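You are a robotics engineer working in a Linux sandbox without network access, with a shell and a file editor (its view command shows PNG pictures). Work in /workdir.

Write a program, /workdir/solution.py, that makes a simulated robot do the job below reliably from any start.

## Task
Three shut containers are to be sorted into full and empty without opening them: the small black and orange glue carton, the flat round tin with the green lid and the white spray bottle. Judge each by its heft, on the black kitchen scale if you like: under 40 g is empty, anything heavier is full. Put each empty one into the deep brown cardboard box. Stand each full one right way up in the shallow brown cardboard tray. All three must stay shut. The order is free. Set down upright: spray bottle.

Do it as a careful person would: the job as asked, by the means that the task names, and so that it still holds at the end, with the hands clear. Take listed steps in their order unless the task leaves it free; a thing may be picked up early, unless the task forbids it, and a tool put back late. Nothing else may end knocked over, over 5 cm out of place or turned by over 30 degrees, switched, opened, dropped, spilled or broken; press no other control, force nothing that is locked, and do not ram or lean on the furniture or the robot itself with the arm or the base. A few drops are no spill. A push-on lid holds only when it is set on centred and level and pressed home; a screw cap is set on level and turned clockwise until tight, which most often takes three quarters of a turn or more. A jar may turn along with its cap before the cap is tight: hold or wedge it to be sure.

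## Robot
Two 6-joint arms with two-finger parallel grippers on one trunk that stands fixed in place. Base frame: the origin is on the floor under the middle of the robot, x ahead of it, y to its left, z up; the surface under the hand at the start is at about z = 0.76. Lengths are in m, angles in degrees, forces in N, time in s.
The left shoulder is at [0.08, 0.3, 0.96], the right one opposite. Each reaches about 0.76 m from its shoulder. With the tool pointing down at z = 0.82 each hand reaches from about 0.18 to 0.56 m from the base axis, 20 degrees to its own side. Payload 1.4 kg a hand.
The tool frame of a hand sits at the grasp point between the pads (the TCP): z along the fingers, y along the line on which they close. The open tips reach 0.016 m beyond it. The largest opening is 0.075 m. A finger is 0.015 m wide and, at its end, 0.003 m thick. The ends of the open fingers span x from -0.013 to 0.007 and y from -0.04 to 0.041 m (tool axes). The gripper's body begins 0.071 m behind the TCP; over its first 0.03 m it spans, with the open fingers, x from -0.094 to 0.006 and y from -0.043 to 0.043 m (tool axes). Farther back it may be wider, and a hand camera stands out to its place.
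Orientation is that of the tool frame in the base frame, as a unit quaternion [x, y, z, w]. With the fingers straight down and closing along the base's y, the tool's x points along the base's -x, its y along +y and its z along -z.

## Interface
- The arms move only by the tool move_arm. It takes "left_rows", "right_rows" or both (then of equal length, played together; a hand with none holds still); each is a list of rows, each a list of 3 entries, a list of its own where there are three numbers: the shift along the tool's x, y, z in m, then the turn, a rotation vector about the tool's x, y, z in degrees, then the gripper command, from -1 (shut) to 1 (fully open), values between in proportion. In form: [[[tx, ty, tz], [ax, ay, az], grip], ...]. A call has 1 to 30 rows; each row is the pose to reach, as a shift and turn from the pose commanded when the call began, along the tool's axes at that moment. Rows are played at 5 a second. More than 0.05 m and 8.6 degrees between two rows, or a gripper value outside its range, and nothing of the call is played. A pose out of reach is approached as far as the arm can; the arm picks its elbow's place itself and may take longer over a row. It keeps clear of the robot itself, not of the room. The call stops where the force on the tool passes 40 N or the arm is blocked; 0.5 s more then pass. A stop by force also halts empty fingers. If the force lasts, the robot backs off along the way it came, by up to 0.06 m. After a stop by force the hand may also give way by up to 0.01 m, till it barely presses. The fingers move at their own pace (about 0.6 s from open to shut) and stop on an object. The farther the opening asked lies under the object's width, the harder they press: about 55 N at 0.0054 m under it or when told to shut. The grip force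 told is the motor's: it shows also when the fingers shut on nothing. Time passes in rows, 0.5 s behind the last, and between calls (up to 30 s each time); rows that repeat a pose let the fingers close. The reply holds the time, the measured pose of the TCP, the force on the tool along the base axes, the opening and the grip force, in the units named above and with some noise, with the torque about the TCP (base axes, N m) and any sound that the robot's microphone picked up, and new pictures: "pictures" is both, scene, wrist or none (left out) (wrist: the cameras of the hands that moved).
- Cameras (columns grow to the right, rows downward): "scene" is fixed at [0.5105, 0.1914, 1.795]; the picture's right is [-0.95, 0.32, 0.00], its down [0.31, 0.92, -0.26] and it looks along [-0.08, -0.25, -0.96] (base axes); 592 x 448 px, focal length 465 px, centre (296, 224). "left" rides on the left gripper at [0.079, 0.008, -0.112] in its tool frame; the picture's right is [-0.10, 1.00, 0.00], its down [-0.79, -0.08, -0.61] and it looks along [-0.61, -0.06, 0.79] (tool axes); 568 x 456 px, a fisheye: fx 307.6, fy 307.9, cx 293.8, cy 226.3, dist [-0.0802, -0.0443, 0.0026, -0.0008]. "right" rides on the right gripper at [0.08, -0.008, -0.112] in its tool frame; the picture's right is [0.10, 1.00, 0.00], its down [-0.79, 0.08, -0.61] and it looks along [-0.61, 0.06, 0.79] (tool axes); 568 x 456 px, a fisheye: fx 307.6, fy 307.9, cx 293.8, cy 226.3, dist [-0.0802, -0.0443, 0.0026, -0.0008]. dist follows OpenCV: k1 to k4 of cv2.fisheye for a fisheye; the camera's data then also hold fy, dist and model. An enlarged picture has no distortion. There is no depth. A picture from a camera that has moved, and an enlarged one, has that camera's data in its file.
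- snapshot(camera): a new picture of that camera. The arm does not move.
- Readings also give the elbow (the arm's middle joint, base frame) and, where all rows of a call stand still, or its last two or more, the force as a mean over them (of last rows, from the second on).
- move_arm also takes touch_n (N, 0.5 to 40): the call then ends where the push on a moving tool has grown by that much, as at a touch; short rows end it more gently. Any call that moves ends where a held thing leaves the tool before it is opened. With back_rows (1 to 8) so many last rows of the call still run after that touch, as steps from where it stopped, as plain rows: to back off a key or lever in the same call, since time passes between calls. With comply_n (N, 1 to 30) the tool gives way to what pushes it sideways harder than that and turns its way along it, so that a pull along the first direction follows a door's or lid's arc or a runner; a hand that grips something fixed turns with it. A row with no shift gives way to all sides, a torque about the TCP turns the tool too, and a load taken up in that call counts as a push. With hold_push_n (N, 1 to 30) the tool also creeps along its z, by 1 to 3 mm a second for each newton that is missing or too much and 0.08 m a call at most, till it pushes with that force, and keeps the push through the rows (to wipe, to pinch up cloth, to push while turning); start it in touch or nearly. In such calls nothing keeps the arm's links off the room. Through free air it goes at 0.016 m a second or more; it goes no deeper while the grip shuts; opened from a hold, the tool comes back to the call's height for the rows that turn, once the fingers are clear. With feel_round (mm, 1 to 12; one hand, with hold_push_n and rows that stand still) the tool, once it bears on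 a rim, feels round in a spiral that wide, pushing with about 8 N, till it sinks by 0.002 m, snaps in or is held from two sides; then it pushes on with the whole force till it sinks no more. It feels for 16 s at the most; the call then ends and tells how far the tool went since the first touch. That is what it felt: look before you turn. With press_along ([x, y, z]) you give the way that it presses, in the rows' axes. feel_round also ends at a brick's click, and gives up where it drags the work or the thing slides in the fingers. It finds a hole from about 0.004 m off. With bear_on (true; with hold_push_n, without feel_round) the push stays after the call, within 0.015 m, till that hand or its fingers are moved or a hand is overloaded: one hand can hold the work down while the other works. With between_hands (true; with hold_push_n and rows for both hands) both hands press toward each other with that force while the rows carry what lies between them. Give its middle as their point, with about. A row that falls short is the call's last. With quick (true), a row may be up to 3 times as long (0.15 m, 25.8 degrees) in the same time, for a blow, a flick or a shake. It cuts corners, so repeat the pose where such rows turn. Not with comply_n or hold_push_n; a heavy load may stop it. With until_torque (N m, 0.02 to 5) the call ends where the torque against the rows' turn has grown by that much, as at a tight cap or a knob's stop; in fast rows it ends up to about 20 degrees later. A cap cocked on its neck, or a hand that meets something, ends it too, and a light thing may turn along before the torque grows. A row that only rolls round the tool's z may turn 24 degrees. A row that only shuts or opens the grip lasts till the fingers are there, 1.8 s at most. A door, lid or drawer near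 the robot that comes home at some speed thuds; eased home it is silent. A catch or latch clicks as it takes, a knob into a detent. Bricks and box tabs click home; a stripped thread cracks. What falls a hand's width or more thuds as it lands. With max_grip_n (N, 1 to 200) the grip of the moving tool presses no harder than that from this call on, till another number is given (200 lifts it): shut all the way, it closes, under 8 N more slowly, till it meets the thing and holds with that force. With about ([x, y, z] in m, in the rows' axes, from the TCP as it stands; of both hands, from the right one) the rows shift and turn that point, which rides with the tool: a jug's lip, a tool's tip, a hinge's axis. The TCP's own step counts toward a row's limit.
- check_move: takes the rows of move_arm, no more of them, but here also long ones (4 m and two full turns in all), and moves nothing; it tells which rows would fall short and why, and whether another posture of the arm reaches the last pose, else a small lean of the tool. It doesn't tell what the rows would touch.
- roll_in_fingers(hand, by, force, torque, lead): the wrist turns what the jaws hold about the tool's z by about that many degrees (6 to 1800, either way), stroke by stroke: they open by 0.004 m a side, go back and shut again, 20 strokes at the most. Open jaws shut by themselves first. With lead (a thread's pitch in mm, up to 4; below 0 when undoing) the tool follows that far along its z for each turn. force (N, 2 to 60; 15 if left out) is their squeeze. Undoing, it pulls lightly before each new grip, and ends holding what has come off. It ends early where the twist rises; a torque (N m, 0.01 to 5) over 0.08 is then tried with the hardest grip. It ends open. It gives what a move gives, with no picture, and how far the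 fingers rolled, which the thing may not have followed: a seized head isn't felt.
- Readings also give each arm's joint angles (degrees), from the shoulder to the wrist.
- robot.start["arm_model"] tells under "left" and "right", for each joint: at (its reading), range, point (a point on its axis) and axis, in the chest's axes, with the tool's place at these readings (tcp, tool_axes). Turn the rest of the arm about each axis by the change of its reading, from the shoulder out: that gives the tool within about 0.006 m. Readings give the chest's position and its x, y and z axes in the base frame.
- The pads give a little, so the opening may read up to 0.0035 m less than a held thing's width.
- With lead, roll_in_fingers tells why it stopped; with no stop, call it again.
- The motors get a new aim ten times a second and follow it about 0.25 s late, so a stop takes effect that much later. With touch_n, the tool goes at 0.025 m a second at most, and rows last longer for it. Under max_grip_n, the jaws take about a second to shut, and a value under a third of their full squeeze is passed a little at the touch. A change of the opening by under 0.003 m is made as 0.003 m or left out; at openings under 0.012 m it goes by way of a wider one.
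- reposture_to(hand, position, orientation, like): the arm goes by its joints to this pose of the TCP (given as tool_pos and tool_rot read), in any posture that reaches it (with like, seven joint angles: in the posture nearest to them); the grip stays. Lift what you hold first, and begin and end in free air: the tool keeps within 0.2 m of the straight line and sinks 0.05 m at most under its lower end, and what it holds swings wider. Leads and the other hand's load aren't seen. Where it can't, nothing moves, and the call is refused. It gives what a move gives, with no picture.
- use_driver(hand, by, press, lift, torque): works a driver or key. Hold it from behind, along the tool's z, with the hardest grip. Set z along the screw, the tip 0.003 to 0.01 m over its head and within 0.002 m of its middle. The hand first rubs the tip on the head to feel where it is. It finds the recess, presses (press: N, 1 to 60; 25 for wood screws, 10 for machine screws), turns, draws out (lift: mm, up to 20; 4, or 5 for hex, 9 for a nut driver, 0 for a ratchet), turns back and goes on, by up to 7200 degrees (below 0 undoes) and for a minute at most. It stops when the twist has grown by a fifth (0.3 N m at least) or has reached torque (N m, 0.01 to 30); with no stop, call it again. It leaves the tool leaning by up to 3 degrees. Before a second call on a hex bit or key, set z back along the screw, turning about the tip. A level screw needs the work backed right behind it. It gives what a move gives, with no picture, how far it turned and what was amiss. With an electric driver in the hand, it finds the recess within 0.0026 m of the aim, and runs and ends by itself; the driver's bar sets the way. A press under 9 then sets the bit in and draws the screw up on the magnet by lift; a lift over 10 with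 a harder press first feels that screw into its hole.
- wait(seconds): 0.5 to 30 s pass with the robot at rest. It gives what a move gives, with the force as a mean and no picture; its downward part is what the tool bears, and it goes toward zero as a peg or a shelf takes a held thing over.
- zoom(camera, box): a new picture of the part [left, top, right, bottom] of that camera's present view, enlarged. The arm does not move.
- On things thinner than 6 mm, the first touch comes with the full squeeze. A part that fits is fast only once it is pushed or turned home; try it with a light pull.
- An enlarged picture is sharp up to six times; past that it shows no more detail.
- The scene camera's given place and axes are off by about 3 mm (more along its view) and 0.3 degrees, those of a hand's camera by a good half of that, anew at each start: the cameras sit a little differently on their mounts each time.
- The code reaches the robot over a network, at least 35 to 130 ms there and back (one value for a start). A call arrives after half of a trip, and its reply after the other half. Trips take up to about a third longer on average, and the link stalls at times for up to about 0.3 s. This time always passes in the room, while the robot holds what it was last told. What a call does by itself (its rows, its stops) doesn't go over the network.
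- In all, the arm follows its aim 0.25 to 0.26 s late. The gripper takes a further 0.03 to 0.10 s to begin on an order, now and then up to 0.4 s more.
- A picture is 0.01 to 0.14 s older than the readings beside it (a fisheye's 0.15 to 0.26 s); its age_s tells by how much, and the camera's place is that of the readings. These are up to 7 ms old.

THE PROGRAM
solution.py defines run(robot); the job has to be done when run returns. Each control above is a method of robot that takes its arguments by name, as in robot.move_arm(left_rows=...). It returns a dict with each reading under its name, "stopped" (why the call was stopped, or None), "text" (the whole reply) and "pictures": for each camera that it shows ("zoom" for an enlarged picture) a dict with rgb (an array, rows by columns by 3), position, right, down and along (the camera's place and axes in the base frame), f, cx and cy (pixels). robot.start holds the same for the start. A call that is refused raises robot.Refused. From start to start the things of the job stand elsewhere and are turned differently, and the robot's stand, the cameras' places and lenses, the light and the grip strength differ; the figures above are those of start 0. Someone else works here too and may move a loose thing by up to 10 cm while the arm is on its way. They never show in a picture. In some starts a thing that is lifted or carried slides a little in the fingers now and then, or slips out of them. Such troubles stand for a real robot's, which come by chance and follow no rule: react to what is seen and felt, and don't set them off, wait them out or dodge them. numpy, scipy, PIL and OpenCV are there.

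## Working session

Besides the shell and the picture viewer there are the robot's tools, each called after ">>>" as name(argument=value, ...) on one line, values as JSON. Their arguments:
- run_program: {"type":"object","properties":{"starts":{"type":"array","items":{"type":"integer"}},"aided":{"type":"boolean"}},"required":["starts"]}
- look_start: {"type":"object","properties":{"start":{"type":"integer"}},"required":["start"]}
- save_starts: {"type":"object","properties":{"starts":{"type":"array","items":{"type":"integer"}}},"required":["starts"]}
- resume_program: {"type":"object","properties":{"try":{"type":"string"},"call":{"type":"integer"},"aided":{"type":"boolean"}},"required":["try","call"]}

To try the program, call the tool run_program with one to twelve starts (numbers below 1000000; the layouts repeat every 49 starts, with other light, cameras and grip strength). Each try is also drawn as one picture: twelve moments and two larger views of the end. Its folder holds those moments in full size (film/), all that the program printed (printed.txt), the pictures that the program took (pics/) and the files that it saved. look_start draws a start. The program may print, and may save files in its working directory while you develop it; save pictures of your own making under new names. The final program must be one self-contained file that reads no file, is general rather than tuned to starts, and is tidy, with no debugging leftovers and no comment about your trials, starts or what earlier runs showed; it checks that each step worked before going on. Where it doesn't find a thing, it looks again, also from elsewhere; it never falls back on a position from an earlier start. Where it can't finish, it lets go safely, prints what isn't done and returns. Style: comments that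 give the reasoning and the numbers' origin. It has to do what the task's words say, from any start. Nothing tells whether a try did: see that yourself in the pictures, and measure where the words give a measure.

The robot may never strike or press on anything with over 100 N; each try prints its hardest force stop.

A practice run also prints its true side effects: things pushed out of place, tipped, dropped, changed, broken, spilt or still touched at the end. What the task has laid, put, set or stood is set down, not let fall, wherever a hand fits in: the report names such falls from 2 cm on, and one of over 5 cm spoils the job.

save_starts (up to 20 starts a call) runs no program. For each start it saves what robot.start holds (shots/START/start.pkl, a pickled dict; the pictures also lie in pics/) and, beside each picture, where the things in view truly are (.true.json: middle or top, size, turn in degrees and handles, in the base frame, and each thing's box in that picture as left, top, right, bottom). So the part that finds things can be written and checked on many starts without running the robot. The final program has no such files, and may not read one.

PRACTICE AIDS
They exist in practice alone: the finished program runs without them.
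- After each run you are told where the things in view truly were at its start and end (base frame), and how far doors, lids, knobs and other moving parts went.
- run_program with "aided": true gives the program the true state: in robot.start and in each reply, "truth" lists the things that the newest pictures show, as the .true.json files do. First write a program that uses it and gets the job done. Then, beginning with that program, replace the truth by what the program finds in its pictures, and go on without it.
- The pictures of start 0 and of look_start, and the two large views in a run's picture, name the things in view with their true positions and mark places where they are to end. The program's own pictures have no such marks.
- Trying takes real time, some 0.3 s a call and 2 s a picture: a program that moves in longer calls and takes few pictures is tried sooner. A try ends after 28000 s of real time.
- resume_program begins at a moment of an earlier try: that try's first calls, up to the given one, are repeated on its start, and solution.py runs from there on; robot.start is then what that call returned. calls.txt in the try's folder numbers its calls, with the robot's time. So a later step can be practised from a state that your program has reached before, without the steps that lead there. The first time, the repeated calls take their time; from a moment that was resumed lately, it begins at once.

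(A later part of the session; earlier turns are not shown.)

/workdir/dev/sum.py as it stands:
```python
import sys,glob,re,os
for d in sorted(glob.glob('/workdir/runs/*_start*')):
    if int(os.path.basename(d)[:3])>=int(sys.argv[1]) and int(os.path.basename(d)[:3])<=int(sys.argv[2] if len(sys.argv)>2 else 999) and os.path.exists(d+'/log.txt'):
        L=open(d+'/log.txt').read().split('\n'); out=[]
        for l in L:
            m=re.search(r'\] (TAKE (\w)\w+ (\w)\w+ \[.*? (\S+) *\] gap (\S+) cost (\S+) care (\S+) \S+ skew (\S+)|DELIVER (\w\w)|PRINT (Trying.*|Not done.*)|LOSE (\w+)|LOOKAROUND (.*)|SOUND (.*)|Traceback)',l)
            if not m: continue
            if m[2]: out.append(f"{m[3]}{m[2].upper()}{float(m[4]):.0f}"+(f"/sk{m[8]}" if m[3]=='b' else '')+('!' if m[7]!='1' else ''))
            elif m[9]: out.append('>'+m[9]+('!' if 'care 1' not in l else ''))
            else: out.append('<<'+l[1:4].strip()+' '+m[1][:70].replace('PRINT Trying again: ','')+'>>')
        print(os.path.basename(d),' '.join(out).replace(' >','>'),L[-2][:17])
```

>>> run_program(starts=[0,1,6,7,12,13,15,17,18,19,20,21], aided=true)

```text
start 0: the program ran to its end; ended at 473 s after 274 calls; force stops 0; side effects: none; picture: runs/029_start0/film.png
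truly, at the start (base frame, m): glue box middle [0.405, -0.13, 0.773], turned 92.0 degrees; packing box middle [0.53, -0.27, 0.802], turned 90.0 degrees; needle tin middle [0.6, -0.1, 0.768], turned 90.0 degrees; carton lid top [0.587, 0.18, 0.764], turned -89.0 degrees; spray bottle middle [0.623, 0.0, 0.895], turned 180.0 degrees; glue box flap middle [0.407, -0.18, 0.777], turned to 90.0 degrees (shut 90.0, open 0.0); box lid middle [0.587, 0.18, 0.772], turned -89.0 degrees; kitchen scale middle [0.53, -0.52, 0.769], turned -90.0 degrees; kitchen scale tare button middle [0.444, -0.575, 0.779], slid to -0.0 (shut 0.0, open 0.002); tin lid middle [0.6, -0.1, 0.774], turned 90.0 degrees; mixing cup middle [0.7, 0.25, 0.781], turned 90.0 degrees; slotted base middle [0.72, -0.36, 0.763], turned 94.0 degrees; glue cap middle [0.77, 0.306, 0.771], turned -144.0 degrees; spray bottle trigger middle [0.659, 0.0, 0.985], turned to -0.0 degrees (shut 0.0, open 20.0); napkin holder middle [0.765, -0.125, 0.797], turned 93.0 degrees; napkin holder middle [0.765, 0.125, 0.797], turned 88.0 degrees
truly, at the end (base frame, m): glue box middle [0.525, -0.295, 0.777], turned -90.0 degrees; packing box middle [0.528, -0.273, 0.802], turned 90.0 degrees; needle tin middle [0.57, 0.11, 0.771], turned -166.0 degrees; carton lid top [0.587, 0.18, 0.764], turned -90.0 degrees; spray bottle middle [0.592, 0.221, 0.899], turned 136.0 degrees
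truly, parts that move: glue box flap turns from 90 (shut) to 0 (open) degrees: 90 at the start, 90 to 90 on the way, 90 at the end; kitchen scale tare button slides from 0 (shut) to 2 (open) mm: -0 at the start, -0 to -0 on the way, -0 at the end; spray bottle trigger turns from 0 (shut) to 20 (open) degrees: -0 at the start, -0 to -0 on the way, -0 at the end
calls 274 time 472.9 cpu 43

start 1: the program ran to its end; ended at 438 s after 246 calls; force stops 0; side effects: none; picture: runs/029_start1/film.png
truly, at the start (base frame, m): glue box middle [0.428, 0.083, 0.773], turned -32.0 degrees; packing box middle [0.427, -0.226, 0.802], turned 27.0 degrees; needle tin middle [0.55, -0.05, 0.768], turned 90.0 degrees; carton lid top [0.465, 0.319, 0.764], turned 137.0 degrees; spray bottle middle [0.614, 0.062, 0.895], turned -87.0 degrees; kitchen scale middle [0.48, -0.47, 0.769], turned -90.0 degrees; kitchen scale tare button middle [0.394, -0.525, 0.779], slid to -0.0 (shut 0.0, open 0.002); slotted base middle [0.67, -0.31, 0.763], turned 94.0 degrees; glue box flap middle [0.385, 0.109, 0.777], turned to 90.0 degrees (shut 90.0, open 0.0); tin lid middle [0.55, -0.05, 0.774], turned 90.0 degrees; engraved panel middle [0.708, -0.473, 0.761], turned 96.0 degrees; spray bottle trigger middle [0.612, 0.099, 0.985], turned to -0.0 degrees (shut 0.0, open 20.0); box lid middle [0.465, 0.319, 0.772], turned 137.0 degrees; napkin holder middle [0.715, -0.075, 0.797], turned 93.0 degrees; plain panel middle [0.698, -0.597, 0.761], turned 85.0 degrees
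truly, at the end (base frame, m): glue box middle [0.421, -0.23, 0.777], turned 28.0 degrees; packing box middle [0.427, -0.226, 0.802], turned 27.0 degrees; needle tin middle [0.5, 0.29, 0.771], turned 166.0 degrees; carton lid top [0.465, 0.319, 0.764], turned 137.0 degrees; spray bottle middle [0.433, 0.352, 0.899], turned 1.0 degrees; spray bottle trigger middle [0.397, 0.352, 0.989], turned to -0.0 degrees (shut 0.0, open 20.0)
truly, parts that move: kitchen scale tare button slides from 0 (shut) to 2 (open) mm: -0 at the start, -0 to -0 on the way, -0 at the end; glue box flap turns from 90 (shut) to 0 (open) degrees: 90 at the start, 90 to 90 on the way, 90 at the end; spray bottle trigger turns from 0 (shut) to 20 (open) degrees: -0 at the start, -0 to -0 on the way, -0 at the end
calls 246 time 437.6 cpu 31

start 6: the program ran to its end; ended at 404 s after 214 calls; force stops 0; side effects: spray tipped; glue tube was pushed out of place; cup was pushed out of place; spray was dropped, not set down; picture: runs/029_start6/film.png
truly, at the start (base frame, m): glue box middle [0.364, -0.051, 0.773], turned -29.0 degrees; packing box middle [0.459, -0.215, 0.802], turned -22.0 degrees; needle tin middle [0.5, -0.05, 0.768], turned 90.0 degrees; carton lid top [0.384, 0.254, 0.764], turned -98.0 degrees; spray bottle middle [0.576, 0.067, 0.895], turned -13.0 degrees; box lid middle [0.384, 0.254, 0.772], turned -98.0 degrees; kitchen scale middle [0.43, -0.47, 0.769], turned -90.0 degrees; mixing cup middle [0.6, 0.3, 0.781], turned 90.0 degrees; slotted base middle [0.62, -0.31, 0.763], turned 94.0 degrees; kitchen scale tare button middle [0.344, -0.525, 0.779], slid to -0.0 (shut 0.0, open 0.002); spray bottle trigger middle [0.54, 0.075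, 0.985], turned to -0.0 degrees (shut 0.0, open 20.0); tin lid middle [0.5, -0.05, 0.774], turned 90.0 degrees; glue cap middle [0.67, 0.356, 0.771], turned -144.0 degrees; glue box flap middle [0.32, -0.027, 0.777], turned to 90.0 degrees (shut 90.0, open 0.0); napkin holder middle [0.665, 0.175, 0.797], turned 88.0 degrees; glue tube middle [0.707, 0.375, 0.766], turned -144.0 degrees
truly, at the end (base frame, m): glue box middle [0.454, -0.212, 0.777], turned -22.0 degrees; packing box middle [0.459, -0.215, 0.802], turned -22.0 degrees; carton lid top [0.384, 0.254, 0.764], turned -99.0 degrees; spray bottle middle [0.625, 0.24, 0.787], turned -24.0 degrees
truly, parts that move: kitchen scale tare button slides from 0 (shut) to 2 (open) mm: -0 at the start, -0 to -0 on the way, -0 at the end; spray bottle trigger turns from 0 (shut) to 20 (open) degrees: -0 at the start, -0 to -0 on the way, -0 at the end; glue box flap turns from 90 (shut) to 0 (open) degrees: 90 at the start, 90 to 90 on the way, 90 at the end
calls 214 time 403.6 cpu 51

start 7: the program ran to its end; ended at 407 s after 252 calls; force stops 0; side effects: none; picture: runs/029_start7/film.png
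truly, at the start (base frame, m): glue box middle [0.379, 0.043, 0.773], turned -94.0 degrees; packing box middle [0.418, -0.172, 0.802], turned -22.0 degrees; needle tin middle [0.55, 0.0, 0.768], turned 90.0 degrees; carton lid top [0.52, 0.353, 0.764], turned 96.0 degrees; spray bottle middle [0.595, 0.094, 0.895], turned -5.0 degrees; kitchen scale middle [0.48, -0.42, 0.769], turned -90.0 degrees; box lid middle [0.52, 0.353, 0.772], turned 96.0 degrees; kitchen scale tare button middle [0.394, -0.475, 0.779], slid to -0.0 (shut 0.0, open 0.002); glue box flap middle [0.382, 0.093, 0.777], turned to 90.0 degrees (shut 90.0, open 0.0); spray bottle trigger middle [0.558, 0.098, 0.985], turned to -0.0 degrees (shut 0.0, open 20.0); mixing cup middle [0.65, 0.35, 0.781], turned 90.0 degrees; slotted base middle [0.67, -0.26, 0.763], turned 94.0 degrees; napkin holder middle [0.715, 0.225, 0.797], turned 88.0 degrees; tin lid middle [0.55, 0.0, 0.774], turned 90.0 degrees; engraved panel middle [0.708, -0.423, 0.761], turned 96.0 degrees; napkin holder middle [0.728, 0.1, 0.797], turned 86.0 degrees
truly, at the end (base frame, m): glue box middle [0.415, -0.173, 0.777], turned 158.0 degrees; packing box middle [0.418, -0.172, 0.802], turned -22.0 degrees; needle tin middle [0.529, 0.283, 0.771], turned -159.0 degrees; carton lid top [0.52, 0.353, 0.764], turned 96.0 degrees; spray bottle middle [0.524, 0.394, 0.899], turned 52.0 degrees
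truly, parts that move: kitchen scale tare button slides from 0 (shut) to 2 (open) mm: -0 at the start, -0 to -0 on the way, -0 at the end; glue box flap turns from 90 (shut) to 0 (open) degrees: 90 at the start, 90 to 90 on the way, 90 at the end; spray bottle trigger turns from 0 (shut) to 20 (open) degrees: -0 at the start, -0 to -0 on the way, -0 at the end
calls 252 time 406.9 cpu 42

start 12: the program ran to its end; ended at 382 s after 227 calls; force stops 0; side effects: none; picture: runs/029_start12/film.png
truly, at the start (base frame, m): glue box middle [0.446, -0.04, 0.773], turned 70.0 degrees; packing box middle [0.494, -0.274, 0.802], turned 176.0 degrees; needle tin middle [0.6, -0.1, 0.768], turned 90.0 degrees; carton lid top [0.489, 0.285, 0.764], turned -110.0 degrees; spray bottle middle [0.666, 0.096, 0.895], turned 72.0 degrees; box lid middle [0.489, 0.285, 0.772], turned -110.0 degrees; glue box flap middle [0.429, -0.088, 0.777], turned to 90.0 degrees (shut 90.0, open 0.0); kitchen scale middle [0.53, -0.52, 0.769], turned -90.0 degrees; kitchen scale tare button middle [0.444, -0.575, 0.779], slid to -0.0 (shut 0.0, open 0.002); tin lid middle [0.6, -0.1, 0.774], turned 90.0 degrees; mixing cup middle [0.7, 0.25, 0.781], turned 90.0 degrees; slotted base middle [0.72, -0.36, 0.763], turned 94.0 degrees; spray bottle trigger middle [0.655, 0.061, 0.985], turned to -0.0 degrees (shut 0.0, open 20.0); glue cap middle [0.77, 0.306, 0.771], turned -144.0 degrees; napkin holder middle [0.765, -0.125, 0.797], turned 93.0 degrees; napkin holder middle [0.765, 0.125, 0.797], turned 88.0 degrees
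truly, at the end (base frame, m): glue box middle [0.458, -0.275, 0.777], turned -4.0 degrees; packing box middle [0.494, -0.274, 0.802], turned 176.0 degrees; needle tin middle [0.463, 0.217, 0.771], turned 129.0 degrees; spray bottle middle [0.501, 0.31, 0.899], turned 55.0 degrees
truly, parts that move: glue box flap turns from 90 (shut) to 0 (open) degrees: 90 at the start, 90 to 90 on the way, 90 at the end; kitchen scale tare button slides from 0 (shut) to 2 (open) mm: -0 at the start, -0 to -0 on the way, -0 at the end; spray bottle trigger turns from 0 (shut) to 20 (open) degrees: -0 at the start, -0 to -0 on the way, -0 at the end
calls 227 time 380.8 cpu 32

start 13: the program ran to its end; ended at 707 s after 346 calls; force stops 0; side effects: needle tin was dropped, not set down; picture: runs/029_start13/film.png
truly, at the start (base frame, m): glue box middle [0.471, 0.004, 0.773], turned 84.0 degrees; packing box middle [0.483, -0.239, 0.802], turned -56.0 degrees; needle tin middle [0.55, -0.05, 0.768], turned 90.0 degrees; carton lid top [0.452, 0.32, 0.764], turned -45.0 degrees; spray bottle middle [0.568, 0.081, 0.895], turned -50.0 degrees; box lid middle [0.452, 0.32, 0.772], turned -45.0 degrees; kitchen scale middle [0.48, -0.47, 0.769], turned -90.0 degrees; kitchen scale tare button middle [0.394, -0.525, 0.779], slid to -0.0 (shut 0.0, open 0.002); spray bottle trigger middle [0.545, 0.109, 0.985], turned to -0.0 degrees (shut 0.0, open 20.0); mixing cup middle [0.65, 0.3, 0.781], turned 90.0 degrees; glue box flap middle [0.465, -0.046, 0.777], turned to 90.0 degrees (shut 90.0, open 0.0); slotted base middle [0.67, -0.31, 0.763], turned 94.0 degrees; tin lid middle [0.55, -0.05, 0.774], turned 90.0 degrees; glue cap middle [0.72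, 0.356, 0.771], turned -144.0 degrees; napkin holder middle [0.715, 0.175, 0.797], turned 88.0 degrees; engraved panel middle [0.708, -0.473, 0.761], turned 96.0 degrees
truly, at the end (base frame, m): glue box middle [0.498, -0.208, 0.777], turned -63.0 degrees; packing box middle [0.506, -0.212, 0.802], turned -62.0 degrees; needle tin middle [0.37, -0.199, 0.768], turned 127.0 degrees; carton lid top [0.452, 0.32, 0.764], turned -45.0 degrees; spray bottle middle [0.568, 0.081, 0.895], turned -50.0 degrees
truly, parts that move: kitchen scale tare button slides from 0 (shut) to 2 (open) mm: -0 at the start, -0 to -0 on the way, -0 at the end; spray bottle trigger turns from 0 (shut) to 20 (open) degrees: -0 at the start, -0 to -0 on the way, -0 at the end; glue box flap turns from 90 (shut) to 0 (open) degrees: 90 at the start, 90 to 90 on the way, 90 at the end
calls 346 time 707.3 cpu 95

start 15: the program ran to its end; ended at 439 s after 254 calls; force stops 0; side effects: none; picture: runs/029_start15/film.png
truly, at the start (base frame, m): glue box middle [0.364, 0.028, 0.773], turned 145.0 degrees; packing box middle [0.37, -0.211, 0.802], turned -25.0 degrees; needle tin middle [0.5, -0.05, 0.768], turned 90.0 degrees; carton lid top [0.415, 0.282, 0.764], turned -28.0 degrees; spray bottle middle [0.523, 0.05, 0.895], turned 180.0 degrees; kitchen scale middle [0.43, -0.47, 0.769], turned -90.0 degrees; kitchen scale tare button middle [0.344, -0.525, 0.779], slid to -0.0 (shut 0.0, open 0.002); slotted base middle [0.62, -0.31, 0.763], turned 94.0 degrees; tin lid middle [0.5, -0.05, 0.774], turned 90.0 degrees; glue box flap middle [0.406, -0.001, 0.777], turned to 90.0 degrees (shut 90.0, open 0.0); engraved panel middle [0.658, -0.473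, 0.761], turned 96.0 degrees; spray bottle trigger middle [0.559, 0.05, 0.985], turned to -0.0 degrees (shut 0.0, open 20.0); box lid middle [0.415, 0.282, 0.772], turned -28.0 degrees; napkin holder middle [0.665, -0.075, 0.797], turned 93.0 degrees; plain panel middle [0.648, -0.597, 0.761], turned 85.0 degrees; napkin holder middle [0.742, -0.077, 0.797], turned 89.0 degrees
truly, at the end (base frame, m): glue box middle [0.368, -0.213, 0.777], turned 155.0 degrees; packing box middle [0.37, -0.211, 0.802], turned -25.0 degrees; spray bottle middle [0.467, 0.258, 0.899], turned -163.0 degrees
truly, parts that move: kitchen scale tare button slides from 0 (shut) to 2 (open) mm: -0 at the start, -0 to -0 on the way, -0 at the end; glue box flap turns from 90 (shut) to 0 (open) degrees: 90 at the start, 90 to 90 on the way, 90 at the end; spray bottle trigger turns from 0 (shut) to 20 (open) degrees: -0 at the start, -0 to -0 on the way, -0 at the end
calls 254 time 436.7 cpu 56

start 17: the program ran to its end; ended at 412 s after 242 calls; force stops 0; side effects: none; picture: runs/029_start17/film.png
truly, at the start (base frame, m): glue box middle [0.373, -0.066, 0.773], turned -2.0 degrees; packing box middle [0.476, -0.244, 0.802], turned 100.0 degrees; needle tin middle [0.55, -0.05, 0.768], turned 90.0 degrees; carton lid top [0.469, 0.242, 0.764], turned -31.0 degrees; spray bottle middle [0.618, 0.073, 0.895], turned -177.0 degrees; box lid middle [0.469, 0.242, 0.772], turned -31.0 degrees; kitchen scale middle [0.48, -0.47, 0.769], turned -90.0 degrees; kitchen scale tare button middle [0.394, -0.525, 0.779], slid to -0.0 (shut 0.0, open 0.002); glue box flap middle [0.323, -0.065, 0.777], turned to 90.0 degrees (shut 90.0, open 0.0);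 mixing cup middle [0.65, 0.3, 0.781], turned 90.0 degrees; slotted base middle [0.67, -0.31, 0.763], turned 94.0 degrees; tin lid middle [0.55, -0.05, 0.774], turned 90.0 degrees; glue cap middle [0.72, 0.356, 0.771], turned -144.0 degrees; napkin holder middle [0.715, 0.175, 0.797], turned 88.0 degrees; spray bottle trigger middle [0.655, 0.075, 0.985], turned to -0.0 degrees (shut 0.0, open 20.0); engraved panel middle [0.708, -0.473, 0.761], turned 96.0 degrees
truly, at the end (base frame, m): glue box middle [0.472, -0.239, 0.777], turned -80.0 degrees; packing box middle [0.476, -0.244, 0.802], turned 100.0 degrees; spray bottle middle [0.511, 0.214, 0.899], turned -167.0 degrees
truly, parts that move: kitchen scale tare button slides from 0 (shut) to 2 (open) mm: -0 at the start, -0 to -0 on the way, -0 at the end; glue box flap turns from 90 (shut) to 0 (open) degrees: 90 at the start, 90 to 90 on the way, 90 at the end; spray bottle trigger turns from 0 (shut) to 20 (open) degrees: -0 at the start, -0 to -0 on the way, -0 at the end
calls 242 time 410.5 cpu 37

start 18: the program ran to its end; ended at 437 s after 261 calls; force stops 0; side effects: none; picture: runs/029_start18/film.png
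truly, at the start (base frame, m): glue box middle [0.366, -0.045, 0.773], turned -39.0 degrees; packing box middle [0.421, -0.254, 0.802], turned 166.0 degrees; needle tin middle [0.55, -0.1, 0.768], turned 90.0 degrees; carton lid top [0.467, 0.253, 0.764], turned 126.0 degrees; spray bottle middle [0.594, 0.028, 0.895], turned 171.0 degrees; box lid middle [0.467, 0.253, 0.772], turned 126.0 degrees; kitchen scale middle [0.48, -0.52, 0.769], turned -90.0 degrees; tin lid middle [0.55, -0.1, 0.774], turned 90.0 degrees; mixing cup middle [0.65, 0.25, 0.781], turned 90.0 degrees; kitchen scale tare button middle [0.394, -0.575, 0.779], slid to -0.0 (shut 0.0, open 0.002); slotted base middle [0.67, -0.36, 0.763], turned 94.0 degrees; glue box flap middle [0.326, -0.014, 0.777], turned to 90.0 degrees (shut 90.0, open 0.0); glue cap middle [0.72, 0.306, 0.771], turned -144.0 degrees; napkin holder middle [0.715, 0.125, 0.797], turned 88.0 degrees; napkin holder middle [0.715, -0.125, 0.797], turned 93.0 degrees; spray bottle trigger middle [0.631, 0.022, 0.985], turned to -0.0 degrees (shut 0.0, open 20.0)
truly, at the end (base frame, m): glue box middle [0.417, -0.251, 0.777], turned -14.0 degrees; packing box middle [0.421, -0.254, 0.802], turned 166.0 degrees; carton lid top [0.467, 0.253, 0.764], turned 126.0 degrees; spray bottle middle [0.504, 0.209, 0.899], turned 169.0 degrees
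truly, parts that move: kitchen scale tare button slides from 0 (shut) to 2 (open) mm: -0 at the start, -0 to -0 on the way, -0 at the end; glue box flap turns from 90 (shut) to 0 (open) degrees: 90 at the start, 90 to 90 on the way, 90 at the end; spray bottle trigger turns from 0 (shut) to 20 (open) degrees: -0 at the start, -0 to -0 on the way, -0 at the end
calls 261 time 435.7 cpu 38

start 19: the program ran to its end; ended at 423 s after 248 calls; force stops 0; side effects: none; picture: runs/029_start19/film.png
truly, at the start (base frame, m): glue box middle [0.422, 0.033, 0.773], turned -156.0 degrees; packing box middle [0.51, -0.236, 0.802], turned -66.0 degrees; carton lid top [0.508, 0.267, 0.764], turned -112.0 degrees; spray bottle middle [0.587, 0.065, 0.895], turned -163.0 degrees; kitchen scale middle [0.48, -0.47, 0.769], turned -90.0 degrees; kitchen scale tare button middle [0.394, -0.525, 0.779], slid to -0.0 (shut 0.0, open 0.002); slotted base middle [0.67, -0.31, 0.763], turned 94.0 degrees; tin lid middle [0.55, -0.05, 0.774], turned 90.0 degrees; glue box flap middle [0.468, 0.054, 0.777], turned to 90.0 degrees (shut 90.0, open 0.0); engraved panel middle [0.708, -0.473, 0.761], turned 96.0 degrees; spray bottle trigger middle [0.622, 0.076, 0.985], turned to -0.0 degrees (shut 0.0, open 20.0); napkin holder middle [0.715, -0.075, 0.797], turned 93.0 degrees; box lid middle [0.508, 0.267, 0.772], turned -112.0 degrees; plain panel middle [0.698, -0.597, 0.761], turned 85.0 degrees
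truly, at the end (base frame, m): glue box middle [0.511, -0.244, 0.777], turned 114.0 degrees; packing box middle [0.51, -0.236, 0.802], turned -66.0 degrees; needle tin middle [0.477, 0.203, 0.771], turned 98.0 degrees; spray bottle middle [0.526, 0.312, 0.899], turned -142.0 degrees
truly, parts that move: kitchen scale tare button slides from 0 (shut) to 2 (open) mm: -0 at the start, -0 to -0 on the way, -0 at the end; glue box flap turns from 90 (shut) to 0 (open) degrees: 90 at the start, 90 to 90 on the way, 90 at the end; spray bottle trigger turns from 0 (shut) to 20 (open) degrees: -0 at the start, -0 to -0 on the way, -0 at the end
calls 248 time 421.6 cpu 37

start 20: the program ran to its end; ended at 407 s after 240 calls; force stops 0; side effects: none; picture: runs/029_start20/film.png
truly, at the start (base frame, m): glue box middle [0.39, 0.116, 0.773], turned -118.0 degrees; packing box middle [0.413, -0.183, 0.802], turned -20.0 degrees; needle tin middle [0.5, 0.0, 0.768], turned 90.0 degrees; carton lid top [0.405, 0.327, 0.764], turned -28.0 degrees; spray bottle middle [0.56, 0.128, 0.895], turned 111.0 degrees; box lid middle [0.405, 0.327, 0.772], turned -28.0 degrees; kitchen scale middle [0.43, -0.42, 0.769], turned -90.0 degrees; glue box flap middle [0.413, 0.161, 0.777], turned to 90.0 degrees (shut 90.0, open 0.0); kitchen scale tare button middle [0.344, -0.475, 0.779], slid to -0.0 (shut 0.0, open 0.002); mixing cup middle [0.6, 0.35, 0.781], turned 90.0 degrees; slotted base middle [0.62, -0.26, 0.763], turned 94.0 degrees; spray bottle trigger middle [0.573, 0.093, 0.985], turned to -0.0 degrees (shut 0.0, open 20.0); napkin holder middle [0.665, 0.225, 0.797], turned 88.0 degrees; engraved panel middle [0.658, -0.423, 0.761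], turned 96.0 degrees; glue cap middle [0.67, 0.406, 0.771], turned -144.0 degrees; tin lid middle [0.5, 0.0, 0.774], turned 90.0 degrees
truly, at the end (base frame, m): glue box middle [0.423, -0.188, 0.777], turned 160.0 degrees; packing box middle [0.413, -0.183, 0.802], turned -20.0 degrees; carton lid top [0.406, 0.327, 0.764], turned -28.0 degrees; spray bottle middle [0.449, 0.296, 0.899], turned -178.0 degrees
truly, parts that move: glue box flap turns from 90 (shut) to 0 (open) degrees: 90 at the start, 90 to 90 on the way, 90 at the end; kitchen scale tare button slides from 0 (shut) to 2 (open) mm: -0 at the start, -0 to -0 on the way, -0 at the end; spray bottle trigger turns from 0 (shut) to 20 (open) degrees: -0 at the start, -0 to -0 on the way, -0 at the end
calls 240 time 405.7 cpu 35

start 21: the program ran to its end; ended at 452 s after 262 calls; force stops 0; side effects: none; picture: runs/029_start21/film.png
truly, at the start (base frame, m): glue box middle [0.376, -0.05, 0.773], turned 52.0 degrees; packing box middle [0.427, -0.287, 0.802], turned 77.0 degrees; needle tin middle [0.55, -0.1, 0.768], turned 90.0 degrees; carton lid top [0.407, 0.206, 0.764], turned 84.0 degrees; spray bottle middle [0.604, 0.124, 0.895], turned -142.0 degrees; box lid middle [0.407, 0.206, 0.772], turned 84.0 degrees; glue box flap middle [0.346, -0.091, 0.777], turned to 90.0 degrees (shut 90.0, open 0.0); kitchen scale middle [0.48, -0.52, 0.769], turned -90.0 degrees; tin lid middle [0.55, -0.1, 0.774], turned 90.0 degrees; mixing cup middle [0.65, 0.25, 0.781], turned 90.0 degrees; kitchen scale tare button middle [0.394, -0.575, 0.779], slid to -0.0 (shut 0.0, open 0.002); spray bottle trigger middle [0.633, 0.146, 0.985], turned to -0.0 degrees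 (shut 0.0, open 20.0); slotted base middle [0.67, -0.36, 0.763], turned 94.0 degrees; glue cap middle [0.72, 0.306, 0.771], turned -144.0 degrees; napkin holder middle [0.715, 0.125, 0.797], turned 88.0 degrees; napkin holder middle [0.715, -0.125, 0.797], turned 93.0 degrees
truly, at the end (base frame, m): glue box middle [0.421, -0.295, 0.777], turned 76.0 degrees; packing box middle [0.427, -0.287, 0.802], turned 77.0 degrees; needle tin middle [0.398, 0.133, 0.771], turned -179.0 degrees; carton lid top [0.407, 0.206, 0.764], turned 84.0 degrees; spray bottle middle [0.423, 0.276, 0.899], turned -127.0 degrees; spray bottle trigger middle [0.445, 0.306, 0.989], turned to -0.0 degrees (shut 0.0, open 20.0)
truly, parts that move: glue box flap turns from 90 (shut) to 0 (open) degrees: 90 at the start, 90 to 90 on the way, 90 at the end; kitchen scale tare button slides from 0 (shut) to 2 (open) mm: -0 at the start, -0 to -0 on the way, -0 at the end; spray bottle trigger turns from 0 (shut) to 20 (open) degrees: -0 at the start, -0 to -0 on the way, -0 at the end
calls 262 time 451.3 cpu 32
```

```bash
cd /workdir; python3 dev/sum.py 29 | cut -c1-600
```

```text
029_start0 cR-10>sc cR30>bo bL75/sk-180>tr tR25!>ta tR25>sc tR25>ta tL38>tr <<273 LOSE tin>> [274 472.9 c 43] 
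029_start1 cR30>sc cR0>bo tR25>sc tR25>ta tL25>tr bL60/sk20>tr [246 437.6 c 31] 
029_start12 cR20>sc cR20>bo tR25>sc tR45>tr bR88/sk-10>tr [227 380.8 c 32] 
029_start13 cL20>ta cR10>sc cR10>bo tR25>sc tR25>ta <<169 the right arm was stopped in row 13 (right hand):>>>ta <<171 the tin has slipped out.>> <<176 LOSE box>> <<176 LOSE carton>> <<176 LOSE tin>> tL25 <<183 LOSE tin>> <<183 the tin isn't where it was.>> tL10 <<190 LOSE tin>> <<190 the tin isn't where it was.>> tL18 <<197 LOSE tin>> <<197 the tin isn't where it was.>> tL25 <<204 LOSE tin>> <<204 the tin isn't where it was.>> tL10 <<211 LOSE tin>> <<211 the tin isn't where it was.>> tL25 <<218 LOSE tin>> <<218 the tin isn't where it was.>> tL25 <<225 LOSE tin>> <<225 the tin isn't where it w
029_start15 cR0>sc cR0>bo tR10>sc tR25>ta tL25>tr bL60/sk-180>tr [254 436.7 c 56] 
029_start17 cR40>sc cR10>bo tR25>sc tR25>ta tL25>tr bL60/sk-180>tr [242 410.5 c 37] 
029_start18 cR0>sc cR10>bo tR25>sc tR25>ta tL25>tr <<164 the tin has slipped out.>> tL10>tr bL60/sk-180>tr [261 435.7 c 38] 
029_start19 cR20>sc cR10>bo bL60/sk-180>tr tL45>ta tR25>sc tR45>tr [248 421.6 c 37] 
029_start20 cR20>sc cR0>bo tR25>sc tR25>ta tL18>tr>tr bL60/sk-180>tr [240 405.7 c 35] 
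029_start21 cR10>sc cR10>bo tR18>sc <<110 the right arm was stopped in row 6 (right hand): t>> tR18>sc <<129 the right arm was stopped in row 7 (right hand): t>>>sc <<131 the tin has slipped out.>> tR31>sc tR25>tr bR75/sk-180>tr [262 451.3 c 32] 
029_start6 cR-10>sc cR0>bo tR25>sc tR31>tr bL60/sk0>tr <<174 the bottle has slipped out.>> <<180 LOSE bottle>> <<180 LOOKAROUND ['bottle']>> <<214 PRINT Not done: the bottle.>> [214 403.6 c 51] 
029_start7 cR10>sc cR0>bo>bo bL60/sk0>tr tR25>sc tR25>ta tL38>tr [252 406.9 c 42] 
```

```bash
cd /workdir; wc -l src/*; cat src/00_head.py src/30_arm.py
```

```text
   56 src/00_head.py
  231 src/10_shapes.py
  222 src/20_vision.py
   55 src/25_display.py
  307 src/30_arm.py
  382 src/40_plan.py
  153 src/45_lookout.py
  294 src/50_job.py
 1700 total
"""Sort a glue carton, a tin and a spray bottle into full (tray) and empty (deep box).

The scene camera finds the things. The hand cameras correct the arms' readings against those
things and check each one again just before the hand closes on it or sets it down. A thing is
hefted as it is lifted; what is too light for the arm to feel is weighed on the scale. Every
move is planned against the known shapes, and the job goes on from a fresh look after each step,
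so a thing that was moved or has slipped is simply found and taken again.

Lengths are in m, forces in N and angles in radians unless a name or comment says otherwise.
"""
import copy
import functools
import itertools

import cv2
import numpy as np
from scipy.ndimage import minimum_filter1d
from scipy.spatial import ConvexHull
from scipy.spatial.transform import Rotation

TABLE = 0.76                      # height of the table top, from the robot's description
EMPTY_BELOW = 40                  # grams, from the task
UP = np.array([0.0, 0.0, 1.0])
rad = np.radians
norm = np.linalg.norm


def turn(axis, angle):
    """Rotation matrices about the axis 0, 1 or 2 (x, y, z) for an angle or an array of them."""
    angle = np.asarray(angle, float)
    i, j = (axis + 1) % 3, (axis + 2) % 3
    matrix = np.zeros(angle.shape + (3, 3))
    matrix[..., axis, axis] = 1
    matrix[..., i, i] = matrix[..., j, j] = np.cos(angle)
    matrix[..., j, i] = np.sin(angle)
    matrix[..., i, j] = -np.sin(angle)
    return matrix


def rotation(vector):
    return Rotation.from_rotvec(vector).as_matrix()


def rotation_vector(matrix):
    return Rotation.from_matrix(matrix).as_rotvec()


def wrap(angle):
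    return (angle + np.pi) % (2 * np.pi) - np.pi


def unit(vectors):
    vectors = np.asarray(vectors, float)
    return vectors / (norm(vectors, axis=-1, keepdims=True) + 1e-12)


# ---------------------------------------------------------------------------------------------
# The arms. A "pose" is (x, y, z, heading, tilt) of the TCP: the fingers close along a level
# line and point down, leaning by the tilt towards the heading. A carried thing stays upright
# as long as the tilt stays the same.
# ---------------------------------------------------------------------------------------------

SIDES = {"left": 1, "right": -1}
# Link sizes, read off robot.start["arm_model"]. Of its seven joint angles the third never moves.
MOVING_JOINTS = [0, 1, 3, 4, 5, 6]
UPPER_ARM, FOREARM, WRIST_LINK = 0.264, np.array([0.245, 0, 0.06]), 0.074
WRIST_TO_TCP = np.array([0.044, 0, 0.1663])
# The joints' ranges, less room for the allowances below and for keeping off stretched postures.
JOINT_LOW, JOINT_HIGH = rad([-100, -60, 23, -76, 15, -113]), rad([100, 110, 168, 85, 165, 113])
RESERVE = rad(3)                   # of that room, what a move may use up once it is under way
# Measured by holding a load and by approaching one pose from both sides.
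STIFFNESS = np.array([80, 80, 80, 10, 10, 10.0])                   # N m per radian
FLEX = 0.0006                      # m per N by which a loaded hand hangs lower than it is read
STICTION = rad([0.2, 0.65, 0.5, 0.5, 0.35, 0.3])
PARKED = rad([-55, -20, 60, 70, 90, 0])       # swung outwards and up, out of the scene camera's way
WIDE_OPEN = 0.075
LENS = np.array([0.08, 0, -0.112])            # the hand's camera in the tool frame
BALL = unit([way for way in itertools.product((-1, 0, 1), repeat=3) if any(way)])
# How wrong the readings may be (standard deviations): joint offsets, the tool's turn and shift,
# the base's shift, and last a turn and a shift that hold only near the present posture.
ERROR_SIZES = np.r_[rad([1, 1, 1, 2, 2, 2]), rad([2] * 3), [0.008] * 3, [0.01] * 3,
                    rad([0.4] * 3), [0.002] * 3]


class Trouble(Exception):
    """A step did not go as planned; the job goes on from a fresh look."""


def arm_base(side):
    return np.array([0.06, 0.3 * side, 0.96])


def forward(side, joints):
    """TCP, tool axes, and points along the arm (shoulder, elbow, forearm's end, wrist, its motor)."""
    q = np.moveaxis(joints, -1, 0)
    plane = turn(2, -side * q[0])
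    shoulder = arm_base(side) + 0.02 * plane[..., 0]
    elbow = shoulder + UPPER_ARM * (plane @ turn(1, q[1]))[..., 2]
    forearm = plane @ turn(1, q[1] + q[2] - np.pi / 2)
    knuckle, link = elbow + forearm @ FOREARM, forearm @ turn(1, q[3])
    wrist = knuckle + WRIST_LINK * link[..., 0]
    axes = link @ turn(2, side * (q[4] - np.pi / 2)) @ turn(0, -side * q[5]) @ turn(1, np.pi / 2)
    points = np.stack([shoulder, elbow, knuckle, wrist, wrist + 0.045 * link[..., 2]], axis=-2)
    return wrist + axes @ WRIST_TO_TCP, axes, points


def inverse(side, tcp, axes):
    """Joint angles for TCP places and tool axes, elbow up.

    Where the arm is up to a centimetre too short it reaches as far as it can; beyond that, NaN.
    """
    wrist = tcp - axes @ WRIST_TO_TCP - arm_base(side)
    swing = np.arctan2(wrist[..., 1], wrist[..., 0])
    local = turn(2, -swing) @ axes
    yaw = np.arcsin(local[..., 1, 2].clip(-1, 1))
    pitch = np.arctan2(-local[..., 2, 2], local[..., 0, 2])
    rest = turn(2, -yaw) @ turn(1, -pitch) @ local
    out = np.hypot(wrist[..., 0], wrist[..., 1]) - 0.02 - WRIST_LINK * np.cos(pitch)
    up = wrist[..., 2] + WRIST_LINK * np.sin(pitch)
    fore = norm(FOREARM)
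    cosine = (out ** 2 + up ** 2 - UPPER_ARM ** 2 - fore ** 2) / (2 * UPPER_ARM * fore)
    bend = np.where(np.hypot(out, up) < UPPER_ARM + fore + 0.01, np.arccos(cosine.clip(-1, 0.99)), np.nan)
    shoulder = np.arctan2(out, up) - np.arctan2(fore * np.sin(bend), UPPER_ARM + fore * np.cos(bend))
    elbow = bend + np.arctan2(FOREARM[2], FOREARM[0])
    return np.stack([-side * swing, shoulder, elbow, pitch - shoulder - elbow + np.pi / 2,
                     np.pi / 2 + side * yaw, -side * np.arctan2(rest[..., 2, 1], rest[..., 1, 1])], axis=-1)


def pose_axes(poses):
    return turn(2, poses[..., 3]) @ turn(1, np.pi - poses[..., 4])


def raised(poses, by):
    return poses + np.multiply.outer(by, [0, 0, 1, 0, 0])


def finger_outline(gap):
    """Corners of both fingers in the tool frame: three-cornered plates that thicken to the root."""
    levels = [(0.016, -0.013, 0.003), (0, -0.027, 0.008), (-0.025, -0.05, 0.015), (-0.05, -0.095, 0.028)]
    return [np.array([(x, side * (gap / 2 + y), z) for z, back, thick in levels
                      for x in (0.007, back) for y in (0, thick)]) for side in (1, -1)]


@functools.cache
def hand_balls(gap):
    """The hand as balls (x, y, z, radius) in the tool frame, sized from pictures of it."""
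    balls = []
    for z, back, thick in [(0.0145, -0.013, 0.003), (0.007, -0.021, 0.006), (-0.002, -0.029, 0.009),
                           (-0.013, -0.039, 0.012), (-0.026, -0.051, 0.016), (-0.042, -0.08, 0.026)]:
        r = thick / 2
        for x in np.linspace(0.007 - r, back + r, 2 + int((0.007 - back) / (0.005 + thick))):
            balls += [(x, side * (gap / 2 + r), z, r) for side in (1, -1)]
    balls += [(x, y, -0.066, 0.012) for x in np.linspace(-0.084, -0.004, 6)
              for y in np.linspace(-0.036, 0.036, 5)]                                   # racks
    balls += [(x, y, -0.093, 0.022) for x in (-0.074, -0.044, -0.014) for y in (-0.022, 0, 0.022)]
    balls += [(-0.044, 0, z, 0.035) for z in (-0.12, -0.145)]                           # wrist
    balls += [(x, 0, -0.125, 0.012) for x in (0.01, 0.03, 0.05)] + [(0.085, 0, -0.12, 0.026)]  # camera
    return np.array(balls)


class Arm:
    """One arm: its readings, what is known of their errors, and moves that allow for soft joints."""

    def __init__(self, robot, name):
        self.robot, self.name, self.side = robot, name, SIDES[name]
        self.errors, self.doubt = np.zeros(21), np.diag(ERROR_SIZES ** 2)
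        self.looked_from = None        # joints at the last look with the hand's camera
        self.grasp = None              # how it holds a thing, if it does
        self.way_out = None            # a pose to back off to, while the hand is at a thing
        self.load = 0.0                # the weight that the commands allow for
        self.trim = np.zeros(6)        # and what they add to that, learnt on the way
        self.grip = 1.0
        self.note(robot.start)
        self.command, self.lead = self.joints, np.zeros(6)

    def note(self, reply):
        self.joints = rad(np.array(reply[self.name + "_joint angles"])[MOVING_JOINTS])
        self.tcp = np.array(reply[self.name + "_tool_pos"])
        self.axes = Rotation.from_quat(reply[self.name + "_tool_rot"]).as_matrix()
        self.gap = reply[self.name + "_finger_gap"]
        exact = inverse(self.side, self.tcp, self.axes)     # the pose is read finer than the angles
        if np.all(abs(exact - self.joints) < rad(0.3)):
            self.joints = exact

    def truly(self, joints, errors=None):
        """Where the TCP, the tool's axes and the arm really are at these readings."""
        e = self.errors if errors is None else errors
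        tcp, axes, points = forward(self.side, joints + e[:6])
        shift = e[12:15] + e[18:] - FLEX * self.load * UP
        return tcp + axes @ e[9:12] + shift, axes @ rotation(e[6:9] + e[15:18]), points + shift

    def joints_for(self, poses, slack=0.0):
        """The readings at which the hand really is in these poses; NaN where it can't be."""
        e, slack = self.errors, max(slack, RESERVE if self.grasp else 0.0)
        axes = pose_axes(poses) @ rotation(e[6:9] + e[15:18]).T
        shift = e[12:15] + e[18:] - FLEX * self.load * UP
        joints = inverse(self.side, poses[..., :3] - shift - axes @ e[9:12], axes) - e[:6]
        within = np.all((joints > JOINT_LOW - slack) & (joints < JOINT_HIGH + slack), axis=-1, keepdims=True)
        return np.where(within, joints, np.nan)

    def pose(self):
        tcp, axes, _ = self.truly(self.joints)
        heading = np.arctan2(-axes[0, 1], axes[1, 1])
        return np.r_[tcp, heading, np.arctan2(axes[:, 2] @ turn(2, heading)[:, 0], -axes[2, 2])]

    def bodies(self, whole):
        """Corners of the convex pieces that cover the hand in pictures, or the `whole` arm."""
        tcp, axes, links = self.truly(self.joints)
        pieces = [*finger_outline(self.gap), block(-0.097, 0.009, -0.048, 0.048, -0.1, -0.056)]
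        pieces = [tcp + (corners + 0.003 * unit(corners - corners.mean(axis=0))) @ axes.T for corners in pieces]
        if whole:
            rods = [(*links[k:k + 2], 0.055) for k in range(4)]
            rods += [(links[3], tcp + axes @ [-0.044, 0, -0.09], 0.05),
                     (tcp + axes @ [0, 0, -0.125], tcp + axes @ [0.09, 0, -0.12], 0.026)]
            pieces += [np.vstack([a + radius * BALL, b + radius * BALL]) for a, b, radius in rods]
        return pieces

    def expect(self):
        """Before a look: how the errors act on the hand's pose here, and that pose's covariance."""
        if self.looked_from is not None:
            # The local errors fade over some 30 degrees of joint travel.
            kept = np.exp(-norm(self.joints - self.looked_from) / rad(30))
            fade = np.r_[np.ones(15), np.full(6, kept)]
            self.errors = self.errors * fade
            self.doubt = self.doubt * np.outer(fade, fade) + np.diag((1 - fade ** 2) * ERROR_SIZES ** 2)
        self.looked_from = self.joints
        tcp, axes, _ = self.truly(self.joints)
        nudged = [self.truly(self.joints, self.errors + nudge) for nudge in np.eye(21) * 1e-5]
        effect = np.array([np.r_[rotation_vector(a @ axes.T), p - tcp] for p, a, _ in nudged]).T / 1e-5
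        return effect, effect @ self.doubt @ effect.T

    def learn(self, effect, before, change, after):
        """Kalman update: a look has moved the hand's pose by `change` and shrunk its covariance."""
        gain = self.doubt @ effect.T @ np.linalg.inv(before)
        self.errors = self.errors + gain @ change
        self.doubt = self.doubt - gain @ (before - after) @ gain.T

    def sag(self, joints):
        """How far each joint gives under one newton hanging from the TCP."""
        height = forward(self.side, joints)[0][..., 2]
        lever = np.stack([forward(self.side, joints + nudge)[0][..., 2] - height
                          for nudge in np.eye(6) * 1e-5], axis=-1) / 1e-5
        return -lever / STIFFNESS

    def check(self, reply):
        """Note what a move has led to, and raise Trouble if it was stopped or the thing is gone."""
        self.note(reply)
        slipped = self.grasp and not self.holds()
        if slipped or reply["stopped"]:
            self.bear(0.0 if slipped else self.load)
            self.anchor(self.joints - self.load * self.sag(self.joints))      # a stop changes the command
            raise Trouble(f"the {self.grasp.held.name} has slipped out" if slipped
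                          else f"the {self.name} arm was {reply['stopped']}")

    def holds(self):
        return self.grasp is not None and self.gap > self.grasp.width / 2

    def bear(self, load):
        self.load, self.trim = load, np.zeros(6)

    def play(self, commands, strides):
        """Command a path in joint space at so many metres a row, starting and ending softly."""
        commands = np.vstack([self.command, commands])
        tcp, axes, _ = forward(self.side, commands)
        turned = norm(rotation_vector(axes[1:] @ np.swapaxes(axes[:-1], 1, 2)), axis=1)
        # 3.3 radians to the metre keep a 4 cm stride under the limit of 8.6 degrees a row.
        steps = np.maximum(norm(np.diff(tcp, axis=0), axis=1), turned / 3.3)
        way = np.r_[0, np.cumsum(steps / strides + 1e-9)]
        count = int(way[-1]) + 3
        pace = np.minimum(1, np.minimum(np.arange(1, count + 1), np.arange(count, 0, -1)) / 2.9)
        marks = np.r_[np.cumsum(pace) / pace.sum() * way[-1], way[-1]]
        stations = np.stack([np.interp(marks, way, angles) for angles in commands.T], axis=1)
        for part in np.array_split(stations, -(-len(stations) // 30)):
            origin, frame, _ = forward(self.side, self.command)
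            tcp, axes, _ = forward(self.side, part)
            rows = [[shift.tolist(), np.degrees(spin).tolist(), self.grip]
                    for shift, spin in zip((tcp - origin) @ frame, rotation_vector(frame.T @ axes))]
            reply = self.robot.move_arm(**{self.name + "_rows": rows})
            self.command = part[-1]
            self.check(reply)

    def creep(self, joints, learning=0.5):
        """One short step with a heavy thing in hand; what it misses by is made up in the next.

        Under 7 N the hand hangs some 8 cm and 15 degrees below its command. move_arm takes such a
        lag for a blockage and then lets the load sink, so these steps go by the joints instead.
        """
        friction = STICTION * (1 + 0.07 * self.load)          # it grows by half under 7 N
        self.lead = friction * np.clip((joints - self.joints) / rad(0.3), -1, 1)
        self.check(self.anchor(joints + self.lead + self.trim - self.load * self.sag(joints)))
        self.trim = self.trim + learning * (joints - self.joints)

    def follow(self, path, strides, trim=0.0):
        """Follow a joint path, leading each joint by its stiction."""
        path = np.atleast_2d(path)
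        if np.isnan(path).any():
            raise Trouble(f"the {self.name} arm can't reach along its way")
        if self.load:
            for joints in path:
                self.creep(joints)
                if norm(forward(self.side, joints)[0] - self.tcp) > 0.03:
                    self.bear(self.load)
                    raise Trouble(f"the {self.grasp.held.name} has met something")
        else:
            leans = [np.zeros(6)]
            for move in np.diff(np.vstack([self.joints, path]), axis=0):
                leans.append(np.clip(leans[-1] + move / rad(0.2), -1, 1))
            self.lead = STICTION * leans[-1]
            self.play(path + STICTION * leans[1:] + trim, strides)

    def heft(self):
        """The weight that hangs from the hand, judged by how far the joints have given way."""
        sag, given = self.sag(self.joints) / STICTION, (self.joints - self.command + self.lead) / STICTION
        return sag @ given / (sag @ sag)

    def relax(self):
        """Hand the load over to what it stands on, by drawing the command back to where the hand is."""
        steps = np.linspace(self.command, self.joints, 2 + int(self.load / 2))[1:]
        self.bear(0.0)
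        for joints in steps:
            self.check(self.anchor(joints))

    def way_to(self, start, end):
        """Poses on the straight line; the heading turns by way of the arm's own direction."""
        ends = np.array([start, end])
        share = np.linspace(0, 1, 2 + int(max(norm(end[:3] - start[:3]) / 0.012,
                                              abs(wrap(end[3] - start[3])) / 0.1)))
        poses = start + np.outer(share, end - start)
        bearing = np.arctan2(*(poses[:, :2] - arm_base(self.side)[:2]).T[::-1])
        poses[:, 3] = bearing + np.interp(share, [0, 1], wrap(ends[:, 3] - bearing[[0, -1]]))
        return poses

    def go(self, pose, stride, within=None, tries=3):
        """Go straight to a pose and, if asked, correct until the TCP is that near. Returns the miss."""
        path = self.joints_for(self.way_to(self.pose(), pose)[1:], RESERVE)
        self.follow(path, stride)
        trim = 0.0
        for _ in range(tries if within else 0):
            if norm(self.pose()[:3] - pose[:3]) < within:
                break
            trim = trim + 0.5 * (path[-1] - self.joints)
            self.follow(path[-1], stride, trim)
        return self.pose()[:3] - pose[:3]

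    def open(self, gap):
        self.grip = float(np.clip(2 * gap / WIDE_OPEN - 1, -1, 1))
        self.note(self.robot.move_arm(**{self.name + "_rows": [[[0, 0, 0], [0, 0, 0], self.grip]] * 2}))

    def shut(self, force):
        self.grip = -1.0
        self.note(self.robot.move_arm(**{self.name + "_rows": [[[0, 0, 0], [0, 0, 0], -1]] * 4},
                                      max_grip_n=force))

    def anchor(self, joints):
        """Give an absolute command; the relative rows after it then count from a known pose."""
        tcp, axes, _ = forward(self.side, joints)
        reply = self.robot.reposture_to(hand=self.name, position=tcp.tolist(),
                                        orientation=Rotation.from_matrix(axes).as_quat().tolist(),
                                        like=np.insert(np.degrees(joints), 2, 0).tolist())
        self.note(reply)
        self.command = joints
        return reply
```

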